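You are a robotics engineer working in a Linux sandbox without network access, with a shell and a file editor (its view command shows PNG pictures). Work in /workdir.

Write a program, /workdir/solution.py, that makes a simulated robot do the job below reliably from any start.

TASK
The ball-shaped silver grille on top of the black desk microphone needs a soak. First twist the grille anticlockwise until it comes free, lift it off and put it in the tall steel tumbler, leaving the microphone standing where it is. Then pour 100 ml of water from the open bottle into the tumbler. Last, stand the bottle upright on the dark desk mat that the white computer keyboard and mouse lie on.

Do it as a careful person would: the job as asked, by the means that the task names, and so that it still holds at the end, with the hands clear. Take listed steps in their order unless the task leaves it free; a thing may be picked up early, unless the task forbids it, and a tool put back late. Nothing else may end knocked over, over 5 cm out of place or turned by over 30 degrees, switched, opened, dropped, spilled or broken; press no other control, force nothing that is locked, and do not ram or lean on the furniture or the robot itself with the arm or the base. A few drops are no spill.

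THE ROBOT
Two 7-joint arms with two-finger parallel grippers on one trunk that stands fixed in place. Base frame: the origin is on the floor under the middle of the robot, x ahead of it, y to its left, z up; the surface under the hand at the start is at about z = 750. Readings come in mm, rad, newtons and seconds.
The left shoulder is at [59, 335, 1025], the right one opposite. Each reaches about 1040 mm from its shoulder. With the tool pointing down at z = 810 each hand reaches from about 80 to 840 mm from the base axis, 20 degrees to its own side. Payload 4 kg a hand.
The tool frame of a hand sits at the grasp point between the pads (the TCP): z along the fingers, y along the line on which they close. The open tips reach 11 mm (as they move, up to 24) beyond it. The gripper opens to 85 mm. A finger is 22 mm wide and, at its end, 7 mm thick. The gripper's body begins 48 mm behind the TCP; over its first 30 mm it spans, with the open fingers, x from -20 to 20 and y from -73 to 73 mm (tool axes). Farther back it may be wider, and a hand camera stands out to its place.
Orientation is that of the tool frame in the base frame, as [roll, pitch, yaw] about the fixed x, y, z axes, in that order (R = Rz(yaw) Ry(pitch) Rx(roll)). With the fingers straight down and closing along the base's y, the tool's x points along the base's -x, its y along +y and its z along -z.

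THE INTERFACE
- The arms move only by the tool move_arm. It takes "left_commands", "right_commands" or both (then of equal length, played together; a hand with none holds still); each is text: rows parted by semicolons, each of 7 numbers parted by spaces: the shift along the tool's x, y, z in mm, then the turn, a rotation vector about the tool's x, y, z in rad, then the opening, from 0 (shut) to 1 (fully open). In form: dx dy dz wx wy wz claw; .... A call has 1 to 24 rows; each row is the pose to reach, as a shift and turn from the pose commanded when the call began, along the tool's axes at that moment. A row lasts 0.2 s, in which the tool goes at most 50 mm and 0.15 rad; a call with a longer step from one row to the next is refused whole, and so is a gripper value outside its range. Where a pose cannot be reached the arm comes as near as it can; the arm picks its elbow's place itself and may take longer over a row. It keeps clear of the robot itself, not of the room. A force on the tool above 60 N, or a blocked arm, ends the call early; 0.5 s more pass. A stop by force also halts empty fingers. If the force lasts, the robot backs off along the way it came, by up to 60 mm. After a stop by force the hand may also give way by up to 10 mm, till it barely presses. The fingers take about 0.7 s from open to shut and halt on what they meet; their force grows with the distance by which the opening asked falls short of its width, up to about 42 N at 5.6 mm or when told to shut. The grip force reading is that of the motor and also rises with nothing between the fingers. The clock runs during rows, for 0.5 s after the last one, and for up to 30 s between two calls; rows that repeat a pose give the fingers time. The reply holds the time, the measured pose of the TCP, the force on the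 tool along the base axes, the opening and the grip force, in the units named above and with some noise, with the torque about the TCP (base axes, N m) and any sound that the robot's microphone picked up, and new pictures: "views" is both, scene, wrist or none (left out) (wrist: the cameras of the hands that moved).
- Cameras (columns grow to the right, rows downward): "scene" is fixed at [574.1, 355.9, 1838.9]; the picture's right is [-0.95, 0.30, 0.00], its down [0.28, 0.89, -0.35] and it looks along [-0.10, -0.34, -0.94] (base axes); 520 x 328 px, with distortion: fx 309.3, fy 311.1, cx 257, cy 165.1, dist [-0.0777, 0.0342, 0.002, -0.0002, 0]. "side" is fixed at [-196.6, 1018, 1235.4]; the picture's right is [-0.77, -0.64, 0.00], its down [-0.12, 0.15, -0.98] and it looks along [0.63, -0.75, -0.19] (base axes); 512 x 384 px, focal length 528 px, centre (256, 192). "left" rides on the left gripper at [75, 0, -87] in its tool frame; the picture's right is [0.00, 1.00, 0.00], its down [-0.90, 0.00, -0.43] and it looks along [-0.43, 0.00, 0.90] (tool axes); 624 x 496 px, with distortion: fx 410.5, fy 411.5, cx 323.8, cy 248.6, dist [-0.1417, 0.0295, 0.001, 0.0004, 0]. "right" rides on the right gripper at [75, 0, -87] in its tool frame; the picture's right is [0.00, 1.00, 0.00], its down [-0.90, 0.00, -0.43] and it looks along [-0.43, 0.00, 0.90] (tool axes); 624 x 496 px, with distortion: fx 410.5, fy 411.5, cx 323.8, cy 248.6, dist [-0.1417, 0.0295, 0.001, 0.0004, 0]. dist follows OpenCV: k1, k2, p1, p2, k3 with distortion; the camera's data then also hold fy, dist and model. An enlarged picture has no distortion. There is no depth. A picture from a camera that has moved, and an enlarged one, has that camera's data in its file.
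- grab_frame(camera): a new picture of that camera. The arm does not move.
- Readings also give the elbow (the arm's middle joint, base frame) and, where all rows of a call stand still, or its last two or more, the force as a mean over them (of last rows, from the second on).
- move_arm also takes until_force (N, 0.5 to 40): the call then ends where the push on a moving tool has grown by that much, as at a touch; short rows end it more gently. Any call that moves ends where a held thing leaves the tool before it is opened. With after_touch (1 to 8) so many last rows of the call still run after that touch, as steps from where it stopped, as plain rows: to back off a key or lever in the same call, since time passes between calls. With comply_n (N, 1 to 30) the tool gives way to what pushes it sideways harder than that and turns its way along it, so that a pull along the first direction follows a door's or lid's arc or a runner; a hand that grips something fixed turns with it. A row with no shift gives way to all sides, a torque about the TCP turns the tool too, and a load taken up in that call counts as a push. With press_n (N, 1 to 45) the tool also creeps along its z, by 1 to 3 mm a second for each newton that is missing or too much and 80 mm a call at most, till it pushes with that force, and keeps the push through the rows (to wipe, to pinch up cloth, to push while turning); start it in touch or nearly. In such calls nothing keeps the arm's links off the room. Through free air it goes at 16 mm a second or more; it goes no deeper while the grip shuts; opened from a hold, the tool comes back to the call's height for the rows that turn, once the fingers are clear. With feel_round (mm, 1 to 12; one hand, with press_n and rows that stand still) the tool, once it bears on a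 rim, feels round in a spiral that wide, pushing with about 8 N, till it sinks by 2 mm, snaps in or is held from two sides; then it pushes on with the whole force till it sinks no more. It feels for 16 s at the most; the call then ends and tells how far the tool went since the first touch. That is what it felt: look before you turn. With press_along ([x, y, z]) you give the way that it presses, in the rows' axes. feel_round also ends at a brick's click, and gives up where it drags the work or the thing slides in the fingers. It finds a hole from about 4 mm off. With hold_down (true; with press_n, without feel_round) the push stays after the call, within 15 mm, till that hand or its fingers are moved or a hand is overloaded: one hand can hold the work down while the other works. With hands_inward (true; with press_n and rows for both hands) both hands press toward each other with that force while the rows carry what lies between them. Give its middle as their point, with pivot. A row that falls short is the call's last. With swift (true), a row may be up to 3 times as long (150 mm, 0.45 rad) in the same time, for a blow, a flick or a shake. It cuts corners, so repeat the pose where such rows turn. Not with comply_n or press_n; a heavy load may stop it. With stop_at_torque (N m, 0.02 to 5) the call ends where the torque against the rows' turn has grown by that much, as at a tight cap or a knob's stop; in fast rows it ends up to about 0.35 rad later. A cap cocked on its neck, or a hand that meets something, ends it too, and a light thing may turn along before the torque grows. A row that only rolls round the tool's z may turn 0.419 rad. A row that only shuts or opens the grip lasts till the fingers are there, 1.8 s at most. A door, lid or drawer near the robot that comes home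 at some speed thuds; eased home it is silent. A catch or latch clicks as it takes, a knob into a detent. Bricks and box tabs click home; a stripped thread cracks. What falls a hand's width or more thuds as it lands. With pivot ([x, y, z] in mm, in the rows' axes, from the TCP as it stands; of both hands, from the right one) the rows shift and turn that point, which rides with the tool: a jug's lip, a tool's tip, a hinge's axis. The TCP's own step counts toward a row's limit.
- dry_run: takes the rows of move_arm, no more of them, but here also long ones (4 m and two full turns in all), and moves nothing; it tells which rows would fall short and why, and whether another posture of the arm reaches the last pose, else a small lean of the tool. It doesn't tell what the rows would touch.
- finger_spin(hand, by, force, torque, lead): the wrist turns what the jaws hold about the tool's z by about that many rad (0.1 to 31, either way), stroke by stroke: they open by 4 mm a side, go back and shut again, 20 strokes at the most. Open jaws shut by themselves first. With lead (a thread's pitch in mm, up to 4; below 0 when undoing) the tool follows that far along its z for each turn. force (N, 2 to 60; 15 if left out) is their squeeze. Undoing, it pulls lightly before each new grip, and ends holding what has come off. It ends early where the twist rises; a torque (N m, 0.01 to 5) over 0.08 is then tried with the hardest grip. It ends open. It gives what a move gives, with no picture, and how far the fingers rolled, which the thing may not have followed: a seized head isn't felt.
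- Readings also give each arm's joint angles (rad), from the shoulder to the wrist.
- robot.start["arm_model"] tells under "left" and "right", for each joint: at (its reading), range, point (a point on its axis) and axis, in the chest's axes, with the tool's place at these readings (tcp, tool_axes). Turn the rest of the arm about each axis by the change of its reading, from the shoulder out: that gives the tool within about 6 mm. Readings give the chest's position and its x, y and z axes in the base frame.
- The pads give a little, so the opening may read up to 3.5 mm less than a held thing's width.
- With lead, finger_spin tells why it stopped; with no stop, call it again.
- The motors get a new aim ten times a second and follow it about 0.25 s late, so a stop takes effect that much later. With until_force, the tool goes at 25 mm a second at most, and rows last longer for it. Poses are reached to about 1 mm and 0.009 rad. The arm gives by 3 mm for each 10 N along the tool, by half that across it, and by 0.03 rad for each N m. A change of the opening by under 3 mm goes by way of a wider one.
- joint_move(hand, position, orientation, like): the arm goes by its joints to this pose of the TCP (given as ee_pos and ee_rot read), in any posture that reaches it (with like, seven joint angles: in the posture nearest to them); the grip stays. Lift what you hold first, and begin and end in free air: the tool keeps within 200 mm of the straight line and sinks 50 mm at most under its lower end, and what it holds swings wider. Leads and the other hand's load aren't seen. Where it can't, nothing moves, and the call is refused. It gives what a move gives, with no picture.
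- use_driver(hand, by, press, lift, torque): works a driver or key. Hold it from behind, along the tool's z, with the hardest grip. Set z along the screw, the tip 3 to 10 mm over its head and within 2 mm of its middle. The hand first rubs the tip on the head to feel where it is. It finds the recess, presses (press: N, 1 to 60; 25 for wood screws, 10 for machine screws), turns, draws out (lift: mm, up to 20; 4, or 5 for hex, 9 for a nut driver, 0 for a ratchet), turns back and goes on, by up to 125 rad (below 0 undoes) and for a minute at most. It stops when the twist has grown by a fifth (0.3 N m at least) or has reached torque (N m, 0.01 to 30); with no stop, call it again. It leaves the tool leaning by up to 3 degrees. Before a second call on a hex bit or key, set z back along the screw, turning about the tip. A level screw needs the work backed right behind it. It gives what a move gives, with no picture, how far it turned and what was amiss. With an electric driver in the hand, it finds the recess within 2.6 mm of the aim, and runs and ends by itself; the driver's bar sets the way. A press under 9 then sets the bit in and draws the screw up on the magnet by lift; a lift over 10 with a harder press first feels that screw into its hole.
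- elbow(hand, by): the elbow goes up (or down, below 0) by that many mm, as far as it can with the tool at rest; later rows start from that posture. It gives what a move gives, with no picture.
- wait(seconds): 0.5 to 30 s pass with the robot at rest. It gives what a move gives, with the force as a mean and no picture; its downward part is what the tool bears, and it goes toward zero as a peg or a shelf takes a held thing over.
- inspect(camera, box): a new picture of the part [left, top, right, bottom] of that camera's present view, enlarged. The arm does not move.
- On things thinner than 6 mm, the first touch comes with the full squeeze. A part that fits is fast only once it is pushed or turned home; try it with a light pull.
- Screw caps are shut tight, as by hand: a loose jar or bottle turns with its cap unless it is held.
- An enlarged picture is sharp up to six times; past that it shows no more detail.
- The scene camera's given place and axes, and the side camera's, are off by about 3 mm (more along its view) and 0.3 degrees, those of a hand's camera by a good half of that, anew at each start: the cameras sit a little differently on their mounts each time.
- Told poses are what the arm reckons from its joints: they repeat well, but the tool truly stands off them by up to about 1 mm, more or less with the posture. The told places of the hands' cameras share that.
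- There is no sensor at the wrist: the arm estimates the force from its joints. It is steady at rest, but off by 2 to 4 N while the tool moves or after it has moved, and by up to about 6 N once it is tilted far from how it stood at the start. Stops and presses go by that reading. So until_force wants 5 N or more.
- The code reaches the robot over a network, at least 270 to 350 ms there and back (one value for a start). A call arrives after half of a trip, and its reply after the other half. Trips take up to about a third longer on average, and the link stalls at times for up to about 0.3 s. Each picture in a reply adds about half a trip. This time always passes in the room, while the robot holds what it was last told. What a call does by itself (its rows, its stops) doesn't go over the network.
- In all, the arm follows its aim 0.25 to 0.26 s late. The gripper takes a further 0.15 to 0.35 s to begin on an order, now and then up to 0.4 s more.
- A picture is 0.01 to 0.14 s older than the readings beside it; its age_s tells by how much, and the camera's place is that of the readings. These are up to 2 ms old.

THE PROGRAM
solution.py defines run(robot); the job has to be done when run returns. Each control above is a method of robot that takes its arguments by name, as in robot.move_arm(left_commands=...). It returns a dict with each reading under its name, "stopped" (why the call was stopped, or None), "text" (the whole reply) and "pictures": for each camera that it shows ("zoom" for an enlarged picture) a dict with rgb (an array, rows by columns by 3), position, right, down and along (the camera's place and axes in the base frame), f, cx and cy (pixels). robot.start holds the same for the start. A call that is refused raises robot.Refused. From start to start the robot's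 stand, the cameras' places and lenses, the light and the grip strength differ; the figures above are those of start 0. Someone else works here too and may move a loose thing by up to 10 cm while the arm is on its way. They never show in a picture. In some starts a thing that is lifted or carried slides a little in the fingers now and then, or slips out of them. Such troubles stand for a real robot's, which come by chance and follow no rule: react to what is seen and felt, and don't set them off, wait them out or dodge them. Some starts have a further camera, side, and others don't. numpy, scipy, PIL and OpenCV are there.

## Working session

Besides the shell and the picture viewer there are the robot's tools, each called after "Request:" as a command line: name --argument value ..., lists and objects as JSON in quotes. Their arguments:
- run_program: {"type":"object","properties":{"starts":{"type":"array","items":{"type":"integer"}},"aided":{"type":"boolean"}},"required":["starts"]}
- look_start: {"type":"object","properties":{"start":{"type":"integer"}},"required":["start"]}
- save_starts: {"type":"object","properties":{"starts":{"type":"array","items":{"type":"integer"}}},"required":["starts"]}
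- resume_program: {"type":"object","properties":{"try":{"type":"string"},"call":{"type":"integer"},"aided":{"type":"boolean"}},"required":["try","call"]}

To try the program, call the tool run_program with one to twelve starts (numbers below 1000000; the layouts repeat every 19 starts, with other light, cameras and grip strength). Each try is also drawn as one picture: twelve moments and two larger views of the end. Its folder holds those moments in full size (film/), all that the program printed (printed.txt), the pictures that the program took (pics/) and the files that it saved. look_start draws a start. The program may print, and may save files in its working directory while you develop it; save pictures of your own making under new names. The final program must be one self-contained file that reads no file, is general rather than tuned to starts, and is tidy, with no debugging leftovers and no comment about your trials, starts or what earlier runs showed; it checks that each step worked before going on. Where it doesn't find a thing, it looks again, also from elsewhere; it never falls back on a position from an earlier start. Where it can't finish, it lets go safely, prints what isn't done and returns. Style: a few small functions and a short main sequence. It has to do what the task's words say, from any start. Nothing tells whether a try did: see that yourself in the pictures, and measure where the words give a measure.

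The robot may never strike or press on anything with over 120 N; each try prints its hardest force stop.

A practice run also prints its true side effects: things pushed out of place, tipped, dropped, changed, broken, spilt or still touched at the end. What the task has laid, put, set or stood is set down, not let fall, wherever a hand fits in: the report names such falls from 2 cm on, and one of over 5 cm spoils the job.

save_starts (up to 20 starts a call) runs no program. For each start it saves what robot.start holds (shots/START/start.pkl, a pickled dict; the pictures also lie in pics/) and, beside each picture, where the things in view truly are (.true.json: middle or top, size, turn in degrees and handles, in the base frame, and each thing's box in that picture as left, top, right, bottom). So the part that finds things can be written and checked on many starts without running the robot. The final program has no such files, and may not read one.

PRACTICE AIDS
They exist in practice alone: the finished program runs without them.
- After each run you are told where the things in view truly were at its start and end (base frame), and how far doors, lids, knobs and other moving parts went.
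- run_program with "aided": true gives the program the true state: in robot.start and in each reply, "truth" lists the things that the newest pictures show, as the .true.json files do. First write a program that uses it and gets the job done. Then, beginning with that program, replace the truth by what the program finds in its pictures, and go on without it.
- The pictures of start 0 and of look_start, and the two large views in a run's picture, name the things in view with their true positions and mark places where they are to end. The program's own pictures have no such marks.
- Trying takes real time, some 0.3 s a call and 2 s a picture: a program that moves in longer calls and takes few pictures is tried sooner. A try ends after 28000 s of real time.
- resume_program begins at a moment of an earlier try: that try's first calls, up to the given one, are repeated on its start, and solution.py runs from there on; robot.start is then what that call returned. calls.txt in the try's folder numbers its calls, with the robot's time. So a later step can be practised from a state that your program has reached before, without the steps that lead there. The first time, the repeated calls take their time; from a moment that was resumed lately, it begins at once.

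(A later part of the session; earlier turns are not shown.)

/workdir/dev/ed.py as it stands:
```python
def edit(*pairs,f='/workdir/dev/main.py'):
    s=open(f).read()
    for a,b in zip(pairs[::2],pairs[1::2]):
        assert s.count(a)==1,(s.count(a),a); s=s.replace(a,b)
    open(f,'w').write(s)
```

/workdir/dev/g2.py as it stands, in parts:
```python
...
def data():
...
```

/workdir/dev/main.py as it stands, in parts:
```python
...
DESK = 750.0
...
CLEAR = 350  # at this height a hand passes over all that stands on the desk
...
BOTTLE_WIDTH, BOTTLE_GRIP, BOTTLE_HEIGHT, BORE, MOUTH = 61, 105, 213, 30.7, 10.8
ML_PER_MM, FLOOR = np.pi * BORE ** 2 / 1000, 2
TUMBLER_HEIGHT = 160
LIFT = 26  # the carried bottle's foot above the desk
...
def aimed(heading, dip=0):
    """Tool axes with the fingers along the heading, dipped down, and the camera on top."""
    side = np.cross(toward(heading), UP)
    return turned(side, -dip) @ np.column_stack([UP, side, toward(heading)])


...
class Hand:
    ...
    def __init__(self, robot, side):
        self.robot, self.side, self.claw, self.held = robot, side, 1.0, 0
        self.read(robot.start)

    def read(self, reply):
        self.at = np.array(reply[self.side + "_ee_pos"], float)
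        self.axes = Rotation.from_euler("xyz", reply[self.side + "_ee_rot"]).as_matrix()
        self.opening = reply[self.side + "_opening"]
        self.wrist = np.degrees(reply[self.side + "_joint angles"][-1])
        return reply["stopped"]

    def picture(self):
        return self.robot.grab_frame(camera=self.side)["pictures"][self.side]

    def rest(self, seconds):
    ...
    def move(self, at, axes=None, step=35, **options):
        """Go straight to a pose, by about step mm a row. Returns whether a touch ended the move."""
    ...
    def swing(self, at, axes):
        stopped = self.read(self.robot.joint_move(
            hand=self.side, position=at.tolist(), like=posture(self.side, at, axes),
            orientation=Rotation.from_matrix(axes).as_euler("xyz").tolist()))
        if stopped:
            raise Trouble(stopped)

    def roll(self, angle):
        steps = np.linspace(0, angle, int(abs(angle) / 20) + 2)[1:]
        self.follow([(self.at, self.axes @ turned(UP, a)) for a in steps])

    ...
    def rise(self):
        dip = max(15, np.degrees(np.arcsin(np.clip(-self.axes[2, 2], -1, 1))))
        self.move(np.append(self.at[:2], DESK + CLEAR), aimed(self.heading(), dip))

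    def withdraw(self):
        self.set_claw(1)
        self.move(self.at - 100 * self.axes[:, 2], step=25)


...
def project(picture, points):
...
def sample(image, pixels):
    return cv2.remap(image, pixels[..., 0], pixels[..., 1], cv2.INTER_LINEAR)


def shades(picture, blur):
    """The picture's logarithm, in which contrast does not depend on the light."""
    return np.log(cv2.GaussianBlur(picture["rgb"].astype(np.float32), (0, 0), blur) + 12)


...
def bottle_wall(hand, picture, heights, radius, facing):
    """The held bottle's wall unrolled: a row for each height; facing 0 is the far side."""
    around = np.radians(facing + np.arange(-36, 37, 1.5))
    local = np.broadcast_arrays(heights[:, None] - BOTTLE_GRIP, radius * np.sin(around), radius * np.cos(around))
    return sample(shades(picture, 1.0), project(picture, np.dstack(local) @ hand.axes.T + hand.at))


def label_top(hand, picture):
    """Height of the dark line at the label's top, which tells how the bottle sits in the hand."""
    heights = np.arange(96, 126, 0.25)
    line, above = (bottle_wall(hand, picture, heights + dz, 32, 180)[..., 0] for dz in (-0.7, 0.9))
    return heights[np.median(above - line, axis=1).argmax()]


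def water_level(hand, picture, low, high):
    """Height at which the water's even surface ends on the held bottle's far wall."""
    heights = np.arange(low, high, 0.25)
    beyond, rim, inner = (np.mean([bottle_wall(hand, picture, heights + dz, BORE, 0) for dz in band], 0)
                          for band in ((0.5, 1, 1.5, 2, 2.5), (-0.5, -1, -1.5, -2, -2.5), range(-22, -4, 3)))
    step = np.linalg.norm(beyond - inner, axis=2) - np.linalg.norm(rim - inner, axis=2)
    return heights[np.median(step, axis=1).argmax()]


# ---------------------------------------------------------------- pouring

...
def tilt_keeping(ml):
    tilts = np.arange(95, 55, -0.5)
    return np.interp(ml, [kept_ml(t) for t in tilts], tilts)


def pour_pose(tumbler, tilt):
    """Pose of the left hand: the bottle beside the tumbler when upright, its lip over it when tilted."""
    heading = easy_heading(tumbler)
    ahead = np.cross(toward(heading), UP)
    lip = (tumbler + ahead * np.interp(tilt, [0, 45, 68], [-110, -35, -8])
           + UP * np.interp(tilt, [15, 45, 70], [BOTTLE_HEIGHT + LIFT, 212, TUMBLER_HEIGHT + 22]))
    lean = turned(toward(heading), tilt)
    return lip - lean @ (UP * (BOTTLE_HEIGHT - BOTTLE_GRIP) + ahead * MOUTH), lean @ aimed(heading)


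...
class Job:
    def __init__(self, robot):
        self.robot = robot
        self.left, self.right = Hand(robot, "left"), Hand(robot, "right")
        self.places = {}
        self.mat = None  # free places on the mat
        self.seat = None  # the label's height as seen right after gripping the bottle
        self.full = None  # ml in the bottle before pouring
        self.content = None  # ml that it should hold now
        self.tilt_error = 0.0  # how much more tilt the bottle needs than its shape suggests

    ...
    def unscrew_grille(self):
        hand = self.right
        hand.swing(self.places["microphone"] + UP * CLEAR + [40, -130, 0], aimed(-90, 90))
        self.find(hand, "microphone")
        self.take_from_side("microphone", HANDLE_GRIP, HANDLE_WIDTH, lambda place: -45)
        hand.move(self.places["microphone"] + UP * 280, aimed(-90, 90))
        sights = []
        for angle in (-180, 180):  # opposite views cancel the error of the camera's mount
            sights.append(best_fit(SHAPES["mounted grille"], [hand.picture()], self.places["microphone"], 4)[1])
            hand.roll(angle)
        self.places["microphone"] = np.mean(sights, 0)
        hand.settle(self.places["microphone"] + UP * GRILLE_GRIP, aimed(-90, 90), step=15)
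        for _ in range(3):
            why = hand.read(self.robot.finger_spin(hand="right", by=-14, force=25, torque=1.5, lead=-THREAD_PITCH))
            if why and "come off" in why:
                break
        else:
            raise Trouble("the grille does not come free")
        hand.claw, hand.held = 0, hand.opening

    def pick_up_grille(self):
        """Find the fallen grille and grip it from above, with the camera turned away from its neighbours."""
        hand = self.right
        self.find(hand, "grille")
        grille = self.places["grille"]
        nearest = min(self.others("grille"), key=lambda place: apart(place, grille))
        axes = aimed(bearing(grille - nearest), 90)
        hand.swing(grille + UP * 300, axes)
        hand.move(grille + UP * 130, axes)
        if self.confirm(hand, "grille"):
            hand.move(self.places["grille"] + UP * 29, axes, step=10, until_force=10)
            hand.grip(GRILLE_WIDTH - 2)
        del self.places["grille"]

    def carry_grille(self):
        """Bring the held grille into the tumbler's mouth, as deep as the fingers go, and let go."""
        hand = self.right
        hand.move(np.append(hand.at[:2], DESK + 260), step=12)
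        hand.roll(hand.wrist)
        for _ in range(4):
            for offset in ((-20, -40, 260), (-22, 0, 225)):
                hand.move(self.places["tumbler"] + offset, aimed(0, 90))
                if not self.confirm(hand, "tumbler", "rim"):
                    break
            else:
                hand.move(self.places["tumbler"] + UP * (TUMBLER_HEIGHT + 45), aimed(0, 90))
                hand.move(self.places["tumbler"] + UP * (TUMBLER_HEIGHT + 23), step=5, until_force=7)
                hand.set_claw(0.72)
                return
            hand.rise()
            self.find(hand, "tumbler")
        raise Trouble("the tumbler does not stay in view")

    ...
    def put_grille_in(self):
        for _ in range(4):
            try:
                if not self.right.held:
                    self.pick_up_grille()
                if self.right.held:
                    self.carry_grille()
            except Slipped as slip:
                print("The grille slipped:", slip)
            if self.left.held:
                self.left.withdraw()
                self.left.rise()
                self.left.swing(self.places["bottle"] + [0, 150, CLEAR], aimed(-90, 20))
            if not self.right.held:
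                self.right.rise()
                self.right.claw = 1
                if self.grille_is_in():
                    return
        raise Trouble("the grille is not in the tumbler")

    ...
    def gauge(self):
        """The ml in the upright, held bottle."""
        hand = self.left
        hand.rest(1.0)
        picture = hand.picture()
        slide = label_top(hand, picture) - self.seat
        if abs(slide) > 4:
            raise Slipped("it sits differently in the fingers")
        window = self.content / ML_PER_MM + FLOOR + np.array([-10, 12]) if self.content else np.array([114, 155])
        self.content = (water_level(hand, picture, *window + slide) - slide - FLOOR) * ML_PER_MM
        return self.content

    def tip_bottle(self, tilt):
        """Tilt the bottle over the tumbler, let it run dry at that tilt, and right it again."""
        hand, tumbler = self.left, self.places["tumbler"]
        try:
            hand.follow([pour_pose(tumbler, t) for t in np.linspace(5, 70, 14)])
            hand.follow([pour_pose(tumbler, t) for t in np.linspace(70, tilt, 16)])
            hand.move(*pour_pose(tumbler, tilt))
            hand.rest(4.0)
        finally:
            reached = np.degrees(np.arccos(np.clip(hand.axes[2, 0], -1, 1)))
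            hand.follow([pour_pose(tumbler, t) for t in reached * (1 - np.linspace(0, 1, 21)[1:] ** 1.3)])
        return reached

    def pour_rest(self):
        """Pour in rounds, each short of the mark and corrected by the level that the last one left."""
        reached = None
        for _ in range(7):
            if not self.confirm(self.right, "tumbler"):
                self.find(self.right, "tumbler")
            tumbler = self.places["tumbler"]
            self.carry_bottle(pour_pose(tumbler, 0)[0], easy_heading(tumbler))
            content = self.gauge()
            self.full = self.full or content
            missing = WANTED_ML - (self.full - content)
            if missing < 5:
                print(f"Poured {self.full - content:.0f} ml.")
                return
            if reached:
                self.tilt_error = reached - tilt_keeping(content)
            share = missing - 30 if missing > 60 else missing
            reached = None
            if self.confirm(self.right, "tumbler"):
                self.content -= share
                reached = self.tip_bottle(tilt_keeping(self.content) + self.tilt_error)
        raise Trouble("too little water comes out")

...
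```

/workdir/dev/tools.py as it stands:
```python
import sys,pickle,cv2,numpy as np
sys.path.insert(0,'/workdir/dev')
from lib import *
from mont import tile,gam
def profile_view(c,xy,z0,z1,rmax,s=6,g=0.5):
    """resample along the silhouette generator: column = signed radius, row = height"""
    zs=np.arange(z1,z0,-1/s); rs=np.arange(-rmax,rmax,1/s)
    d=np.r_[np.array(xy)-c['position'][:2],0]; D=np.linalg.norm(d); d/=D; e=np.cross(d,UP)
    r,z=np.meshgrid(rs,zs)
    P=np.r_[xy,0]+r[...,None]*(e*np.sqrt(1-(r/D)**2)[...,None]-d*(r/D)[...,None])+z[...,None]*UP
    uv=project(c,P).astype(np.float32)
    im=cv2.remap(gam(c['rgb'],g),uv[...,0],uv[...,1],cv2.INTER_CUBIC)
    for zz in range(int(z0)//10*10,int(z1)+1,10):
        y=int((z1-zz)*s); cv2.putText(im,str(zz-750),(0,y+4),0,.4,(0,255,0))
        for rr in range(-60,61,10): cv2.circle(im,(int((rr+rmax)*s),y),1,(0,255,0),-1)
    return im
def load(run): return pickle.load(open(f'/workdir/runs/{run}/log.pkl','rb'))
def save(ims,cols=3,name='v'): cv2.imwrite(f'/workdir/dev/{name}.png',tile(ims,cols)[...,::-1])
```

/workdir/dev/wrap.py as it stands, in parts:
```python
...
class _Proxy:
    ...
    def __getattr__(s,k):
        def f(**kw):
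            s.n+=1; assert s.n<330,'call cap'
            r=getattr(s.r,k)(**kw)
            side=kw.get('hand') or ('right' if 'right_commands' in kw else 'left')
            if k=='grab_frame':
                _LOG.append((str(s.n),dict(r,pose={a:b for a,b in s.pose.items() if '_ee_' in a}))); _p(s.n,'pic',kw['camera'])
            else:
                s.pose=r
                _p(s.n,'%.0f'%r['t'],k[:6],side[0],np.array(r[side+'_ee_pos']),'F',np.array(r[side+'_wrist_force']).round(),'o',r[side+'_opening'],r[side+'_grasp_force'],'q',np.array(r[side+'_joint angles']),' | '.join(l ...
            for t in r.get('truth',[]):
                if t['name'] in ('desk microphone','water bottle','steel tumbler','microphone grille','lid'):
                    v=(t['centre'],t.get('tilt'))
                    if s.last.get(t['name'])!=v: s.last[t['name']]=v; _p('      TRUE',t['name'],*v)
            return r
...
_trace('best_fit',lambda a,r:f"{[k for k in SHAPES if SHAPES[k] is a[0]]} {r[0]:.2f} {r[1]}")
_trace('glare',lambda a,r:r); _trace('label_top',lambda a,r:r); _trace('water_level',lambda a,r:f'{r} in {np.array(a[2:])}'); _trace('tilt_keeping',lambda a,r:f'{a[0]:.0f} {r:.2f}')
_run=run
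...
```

View /workdir/dev/v.png

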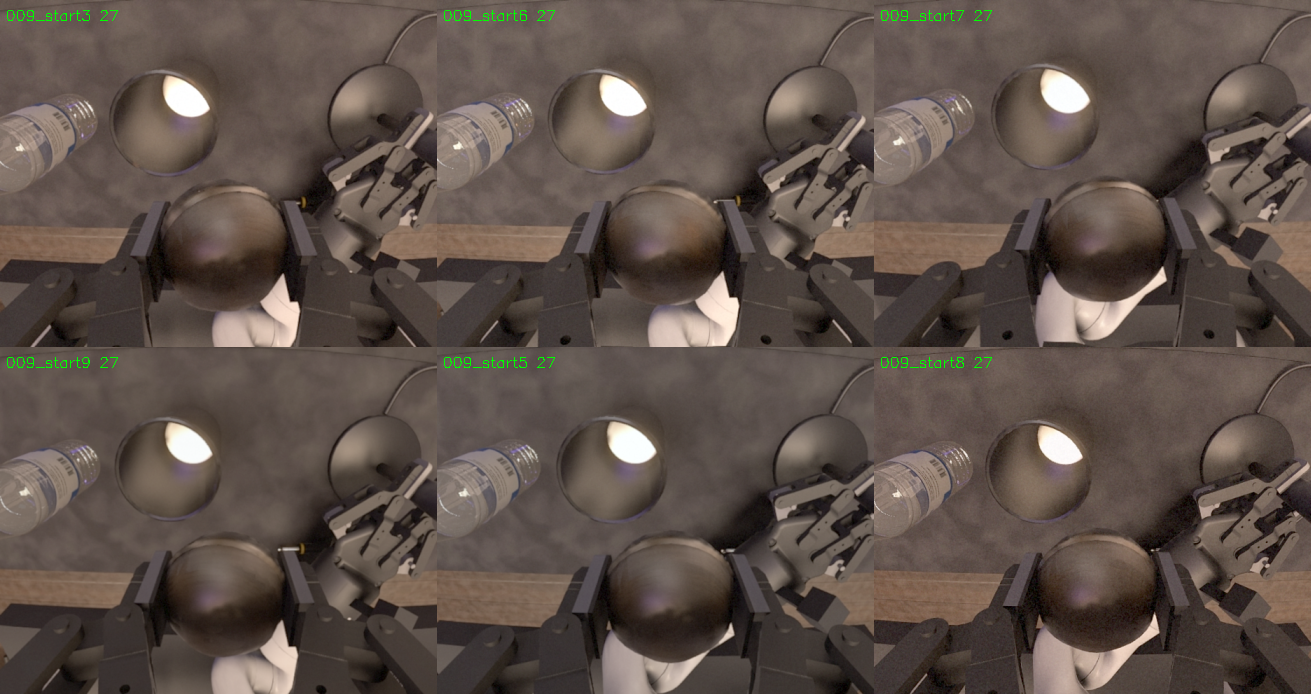

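```bash
cd /workdir/dev; cat > /tmp/e.py <<'E'
import sys; sys.path.insert(0,'/workdir/dev')
from ed import edit
s=open('/workdir/dev/main.py').read()
old=s[s.index('def water_level'):s.index('# ---------------------------------------------------------------- pouring')]
edit(old,'''def water_level(hand, picture, expected):
    """Height at which the even colour of the water's surface ends on the held bottle's far wall."""
    heights = expected + np.arange(-22, 24, 0.25)
    wall = bottle_wall(hand, picture, heights, BORE, 0)
    unlike = np.median(np.linalg.norm(wall - np.median(wall[:40], (0, 1)), axis=2), 1)
    return heights[np.cumsum(0.25 - np.clip(unlike, 0.2, 0.4)).argmax()]


''',
'''        window = self.content / ML_PER_MM + FLOOR + np.array([-10, 12]) if self.content else np.array([114, 155])
        self.content = (water_level(hand, picture, *window + slide) - slide - FLOOR) * ML_PER_MM
''','''        floor = FLOOR + slide
        self.content = (water_level(hand, picture, floor + self.content / ML_PER_MM) - floor) * ML_PER_MM
''',
'''self.content = None  # ml''','''self.content = 400  # ml''',
'''        self.robot, self.side, self.claw, self.held = robot, side, 1.0, 0
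''','''        self.robot, self.side, self.claw = robot, side, 1.0
        self.held = 0  # width of the held thing
        self.mount = np.zeros(3)  # correction to the camera's place, in tool axes
''',
'''        return self.robot.grab_frame(camera=self.side)["pictures"][self.side]
''','''        picture = self.robot.grab_frame(camera=self.side)["pictures"][self.side]
        return dict(picture, position=picture["position"] + self.axes @ self.mount)
''',
'''        self.places["microphone"] = np.mean(sights, 0)
''','''        self.places["microphone"] = np.mean(sights, 0)
        hand.mount = hand.axes.T @ (sights[1] - sights[0]) / 2
''',
'''        hand.move(np.append(hand.at[:2], DESK + 260), step=12)
        hand.roll(hand.wrist)
''','''        hand.move(np.append(hand.at[:2], DESK + 260), step=12)
        hand.roll(hand.wrist)
        self.release_microphone()
''',
'''            if self.left.held:
                self.left.withdraw()
                self.left.rise()
                self.left.swing(self.places["bottle"] + [0, 150, CLEAR], aimed(-90, 20))
''','''                self.release_microphone()
''',
'''    def pick_up_grille(self):''','''    def release_microphone(self):
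        """Take the left arm off the microphone and out of the right arm's way."""
        if self.left.held:
            self.right.move(self.places["microphone"] + [70, -100, 260], aimed(0, 90))
            self.left.withdraw()
            self.left.rise()
            self.left.swing(self.places["bottle"] + [0, 150, CLEAR], aimed(-90, 20))

    def pick_up_grille(self):''',
'''np.interp(tilt, [15, 45, 70], [BOTTLE_HEIGHT + LIFT, 212, TUMBLER_HEIGHT + 22])''','''np.interp(tilt, [0, 20, 45, 70], [BOTTLE_HEIGHT + LIFT, 250, 220, TUMBLER_HEIGHT + 22])''',
'''np.linspace(70, tilt, 16)''','''np.linspace(70, tilt - 1, 14)''',
'''self.tilt_error = reached - tilt_keeping(content)''','''self.tilt_error = np.clip(reached - tilt_keeping(content), -4, 4)''')
edit("f'{r} in {np.array(a[2:])}'","f'{r:.1f} exp {a[2]:.1f}'",
"np.array(r[side+'_ee_pos']),'F'","np.array(r[side+'_ee_pos']),'t%.2f'%np.degrees(np.arccos(Rotation.from_euler('xyz',r[side+'_ee_rot']).as_matrix()[2,0])),'F'",f='/workdir/dev/wrap.py')
E
python /tmp/e.py; cat > g3.py <<'E'
from g2 import *
tr=[137,138,119,106,96,86,139,140,129,112,103,93,139,139,126,106,93,82,129,129,129,121,107,93,78]
for (tag,h,c),t in zip(data(),tr): print(tag,t,[float(Mn.water_level(h,c,t+d)) for d in (-22,-15,-8,0,8,14)],Mn.label_top(h,c))
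E
python g3.py
```

```text
5/52 137 [93.0, 136.5, 136.5, 136.5, 136.5, 136.5] 113.25
5/57 138 [137.5, 137.5, 137.5, 137.5, 137.25, 137.25] 113.75
5/67 119 [119.0, 119.0, 119.0, 119.0, 118.5, 118.5] 113.25
5/77 106 [105.25, 105.25, 105.25, 105.25, 104.75, 105.0] 113.5
5/87 96 [96.0, 96.25, 96.5, 96.25, 96.25, 96.5] 113.25
5/97 86 [86.25, 86.0, 85.75, 86.25, 86.25, 86.25] 113.0
7/52 139 [138.75, 138.5, 138.5, 138.5, 138.5, 138.5] 112.25
7/57 140 [139.5, 139.5, 139.5, 139.5, 139.5, 139.5] 112.75
7/67 129 [128.25, 128.25, 128.25, 128.25, 128.25, 128.25] 113.0
7/77 112 [111.5, 111.5, 111.5, 111.5, 111.5, 111.5] 112.75
7/87 103 [102.5, 102.5, 102.5, 102.5, 102.25, 102.25] 110.75
7/97 93 [91.5, 91.5, 91.5, 91.5, 91.5, 91.5] 110.0
8/52 139 [95.0, 138.25, 138.25, 138.25, 138.25, 138.25] 113.75
8/57 139 [138.5, 138.5, 138.5, 138.5, 138.5, 138.5] 113.5
8/67 126 [124.75, 124.75, 124.75, 124.75, 124.75, 124.75] 113.5
8/77 106 [105.25, 105.25, 105.25, 105.25, 105.0, 104.75] 113.0
8/87 93 [92.5, 92.25, 92.5, 92.5, 92.5, 92.5] 113.0
8/97 82 [80.75, 81.0, 81.25, 81.0, 81.0, 81.0] 112.5
4/up 129 [129.25, 128.75, 128.5, 128.5, 128.5, 128.5] 103.5
4/a0 129 [129.5, 129.5, 129.0, 128.75, 128.75, 128.75] 103.25
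4/a76 129 [129.25, 129.0, 129.0, 128.75, 128.5, 128.5] 103.25
4/a79 121 [120.0, 120.0, 119.75, 119.75, 119.5, 119.75] 103.25
4/a81 107 [107.75, 107.75, 107.5, 106.5, 106.25, 106.5] 103.25
4/a83 93 [91.75, 92.0, 91.75, 91.75, 92.0, 92.0] 103.25
4/a85 78 [77.75, 77.5, 77.25, 77.5, 77.25, 77.25] 103.25
```

```bash
cd /workdir/dev; cat > g4.py <<'E'
from g2 import *
ims=[]
for tag,h,c in data():
    if tag[0] in '57':
        im=gam(c['rgb'])[340:,140:510].copy(); cv2.putText(im,tag,(2,12),0,.4,(0,255,0)); ims.append(im)
save(ims,3)
E
python g4.py
```

```text
(no output)
```

View /workdir/dev/v.png

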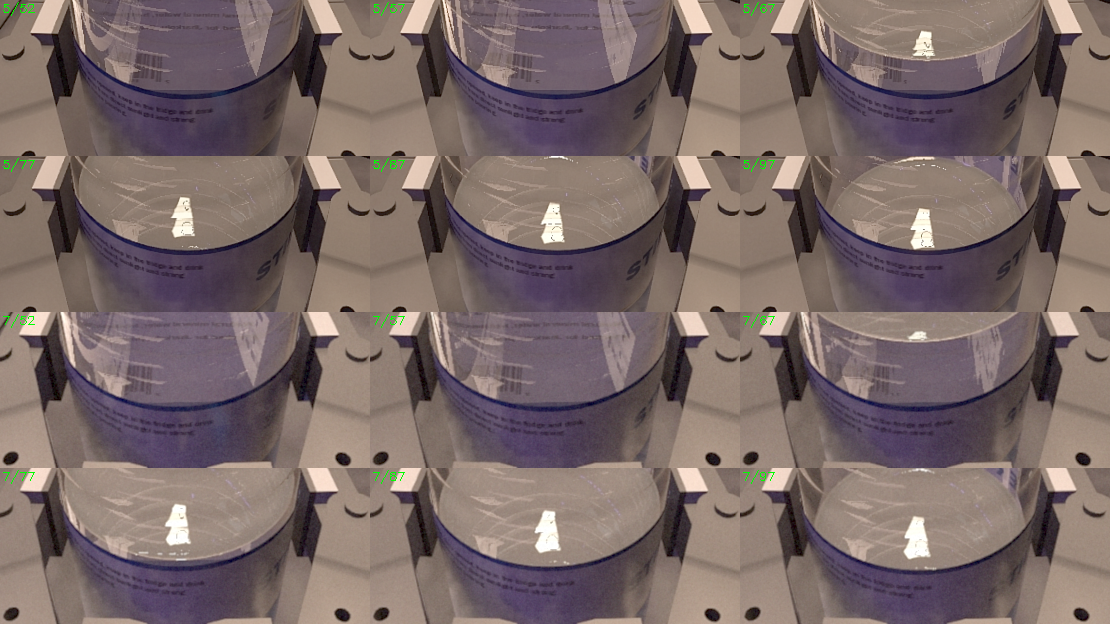

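```bash
cd /workdir/dev; grep -E "TRUE water|wait l|label_top" ../runs/009_start7/trace.txt | cut -c1-75 | awk '/wait/{w=$0} /TRUE/{t=$0} /label/{print w, t, $2}' | sed 's/  */ /g'; cat > g5.py <<'E'
from g2 import *
from scipy.optimize import minimize
def ring(h,c,pitch):
    sh=Mn.shades(c,1.0)[...,0]; a=np.radians(180+np.arange(-72,73,2.))
    def f(p):
        def s(d):
            loc=np.stack([113.2-105+p[0]+d+(32*np.cos(a)*np.radians(p[3]) if pitch else 0*a),p[1]+32*np.sin(a),p[2]+32*np.cos(a)],-1)
            return Mn.sample(sh,Mn.project(c,(loc@h.axes.T+h.at)[None]))
        return -np.clip(s(.9)-s(-.7),-1,1).mean()
    best=min(((f([x,y,z,0]),[x,y,z,0]) for x in np.arange(-5,5.1,.5) for y in np.arange(-4,4.1,1) for z in np.arange(-5,5.1,1)))
    r=minimize(f,best[1],method='Nelder-Mead',options=dict(initial_simplex=np.array(best[1])+np.r_[np.zeros((1,4)),np.eye(4)*.7])); return r.x.round(1),round(-r.fun,2)
for tag,h,c in data():
    if tag[0] in '578': print(tag,Mn.label_top(h,c),*ring(h,c,0),*ring(h,c,1))
E
python g5.py
```

```text
 TRUE water bottle [522.0, 99.0, 857.0] 1 112.25
56 141 wait l [672.3 -31.8 880.2] F [ 1. -1. -6.] o 60.3 31.9 q [-0. 1.3 TRUE water bottle [672.0, -30.0, 882.0] 1 112.75
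66 165 wait l [672.7 -30.5 881. ] F [ 2. -1. -5.] o 60.3 32.1 q [-0.1 1.3 TRUE water bottle [673.0, -29.0, 882.0] 1 113.0
76 188 wait l [672.7 -30.9 881.2] F [ 1. 0. -5.] o 59.9 30.6 q [-0. 1.3 TRUE water bottle [673.0, -29.0, 882.0] 0 112.75
86 212 wait l [673.4 -31.3 881.1] F [ 2. -1. -5.] o 59.9 30.8 q [-0. 1.3 TRUE water bottle [673.0, -29.0, 882.0] 0 110.75
96 235 wait l [673. -31.2 880.6] F [ 2. -1. -5.] o 59.2 28.5 q [-0.1 1.3 TRUE water bottle [673.0, -29.0, 881.0] 0 110.0
106 259 wait l [672.5 -30.5 880.6] F [ 2. -0. -4.] o 59.2 28.2 q [-0.1 1.3 TRUE water bottle [672.0, -28.0, 881.0] 1 109.75
116 282 wait l [672.4 -30.5 880.6] F [ 2. -1. -4.] o 58.8 26.7 q [-0.1 1.3 TRUE water bottle [672.0, -29.0, 881.0] 0 111.0
5/52 113.25 [-6.6  0.5  5.4  2.9] 0.8 [-5.   0.5  4.7  1.2] 0.79
5/57 113.75 [-6.7  0.1  5.7  0.7] 0.78 [-6.2  0.1  5.6  0.7] 0.77
5/67 113.25 [-6.9  0.4  5.7  0.9] 0.78 [-6.4  0.4  5.5  0.6] 0.77
5/77 113.5 [-7.4  0.8  6.1  7.5] 0.8 [-5.7  0.8  5.7  2.6] 0.78
5/87 113.25 [-8.1  0.6  6.4  3.5] 0.79 [-6.8  0.6  5.9  1.5] 0.78
5/97 113.0 [-8.2  0.7  6.1  1.2] 0.79 [-6.5  0.7  5.6  2.1] 0.78
7/52 112.25 [-3.8 -1.5  2.4  0.3] 0.78 [-4.8 -1.5  2.5 -1.8] 0.79
7/57 112.75 [-3.7 -1.5  2.7  0.3] 0.75 [-3.9 -1.5  2.5 -1.1] 0.76
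7/67 113.0 [-3.6 -1.4  2.8  0.2] 0.76 [-4.6 -1.5  3.  -1.6] 0.77
7/77 112.75 [-3.9 -1.6  1.9  0.3] 0.71 [-4.  -1.7  2.  -0.2] 0.71
7/87 110.75 [-5.3 -1.7  2.5 -1.1] 0.78 [-5.2 -1.7  2.4  0.3] 0.77
7/97 110.0 [-6.9 -1.3  2.6  3.6] 0.76 [-4.5 -1.3  1.9  2.4] 0.75
8/52 113.75 [-3.4 -2.2  3.5  0.7] 0.8 [-3.7 -2.2  3.6 -0.4] 0.81
8/57 113.5 [-4.  -2.1  3.6  0.8] 0.78 [-8.9 -2.2  5.1 -6.3] 0.82
8/67 113.5 [-3.6 -2.4  3.7  0.8] 0.78 [-3.7 -2.4  3.7 -0.3] 0.78
8/77 113.0 [-5.2 -2.1  4.2  1.3] 0.8 [-4.7 -2.1  4.   0.5] 0.8
8/87 113.0 [-4.8 -2.2  4.   0.7] 0.78 [-5.3 -2.2  4.4  0.2] 0.79
8/97 112.5 [-4.7 -2.1  3.8  0.6] 0.78 [-11.3  -2.2   5.8  -8.8] 0.82
```

```bash
cd /workdir/dev; cat > /tmp/e.py <<'E'
import sys; sys.path.insert(0,'/workdir/dev')
from ed import edit
edit('''        self.seat = label_top(hand, hand.picture())
''','''        self.seat = self.seat or label_top(hand, hand.picture())
''','''abs(slide) > 4''','''abs(slide) > 7''','''as seen right after gripping the bottle''','''as seen when the bottle was first gripped''')
E
python /tmp/e.py; cd ..; cat dev/main.py dev/wrap.py > solution.py; nproc
```

```text
2
```

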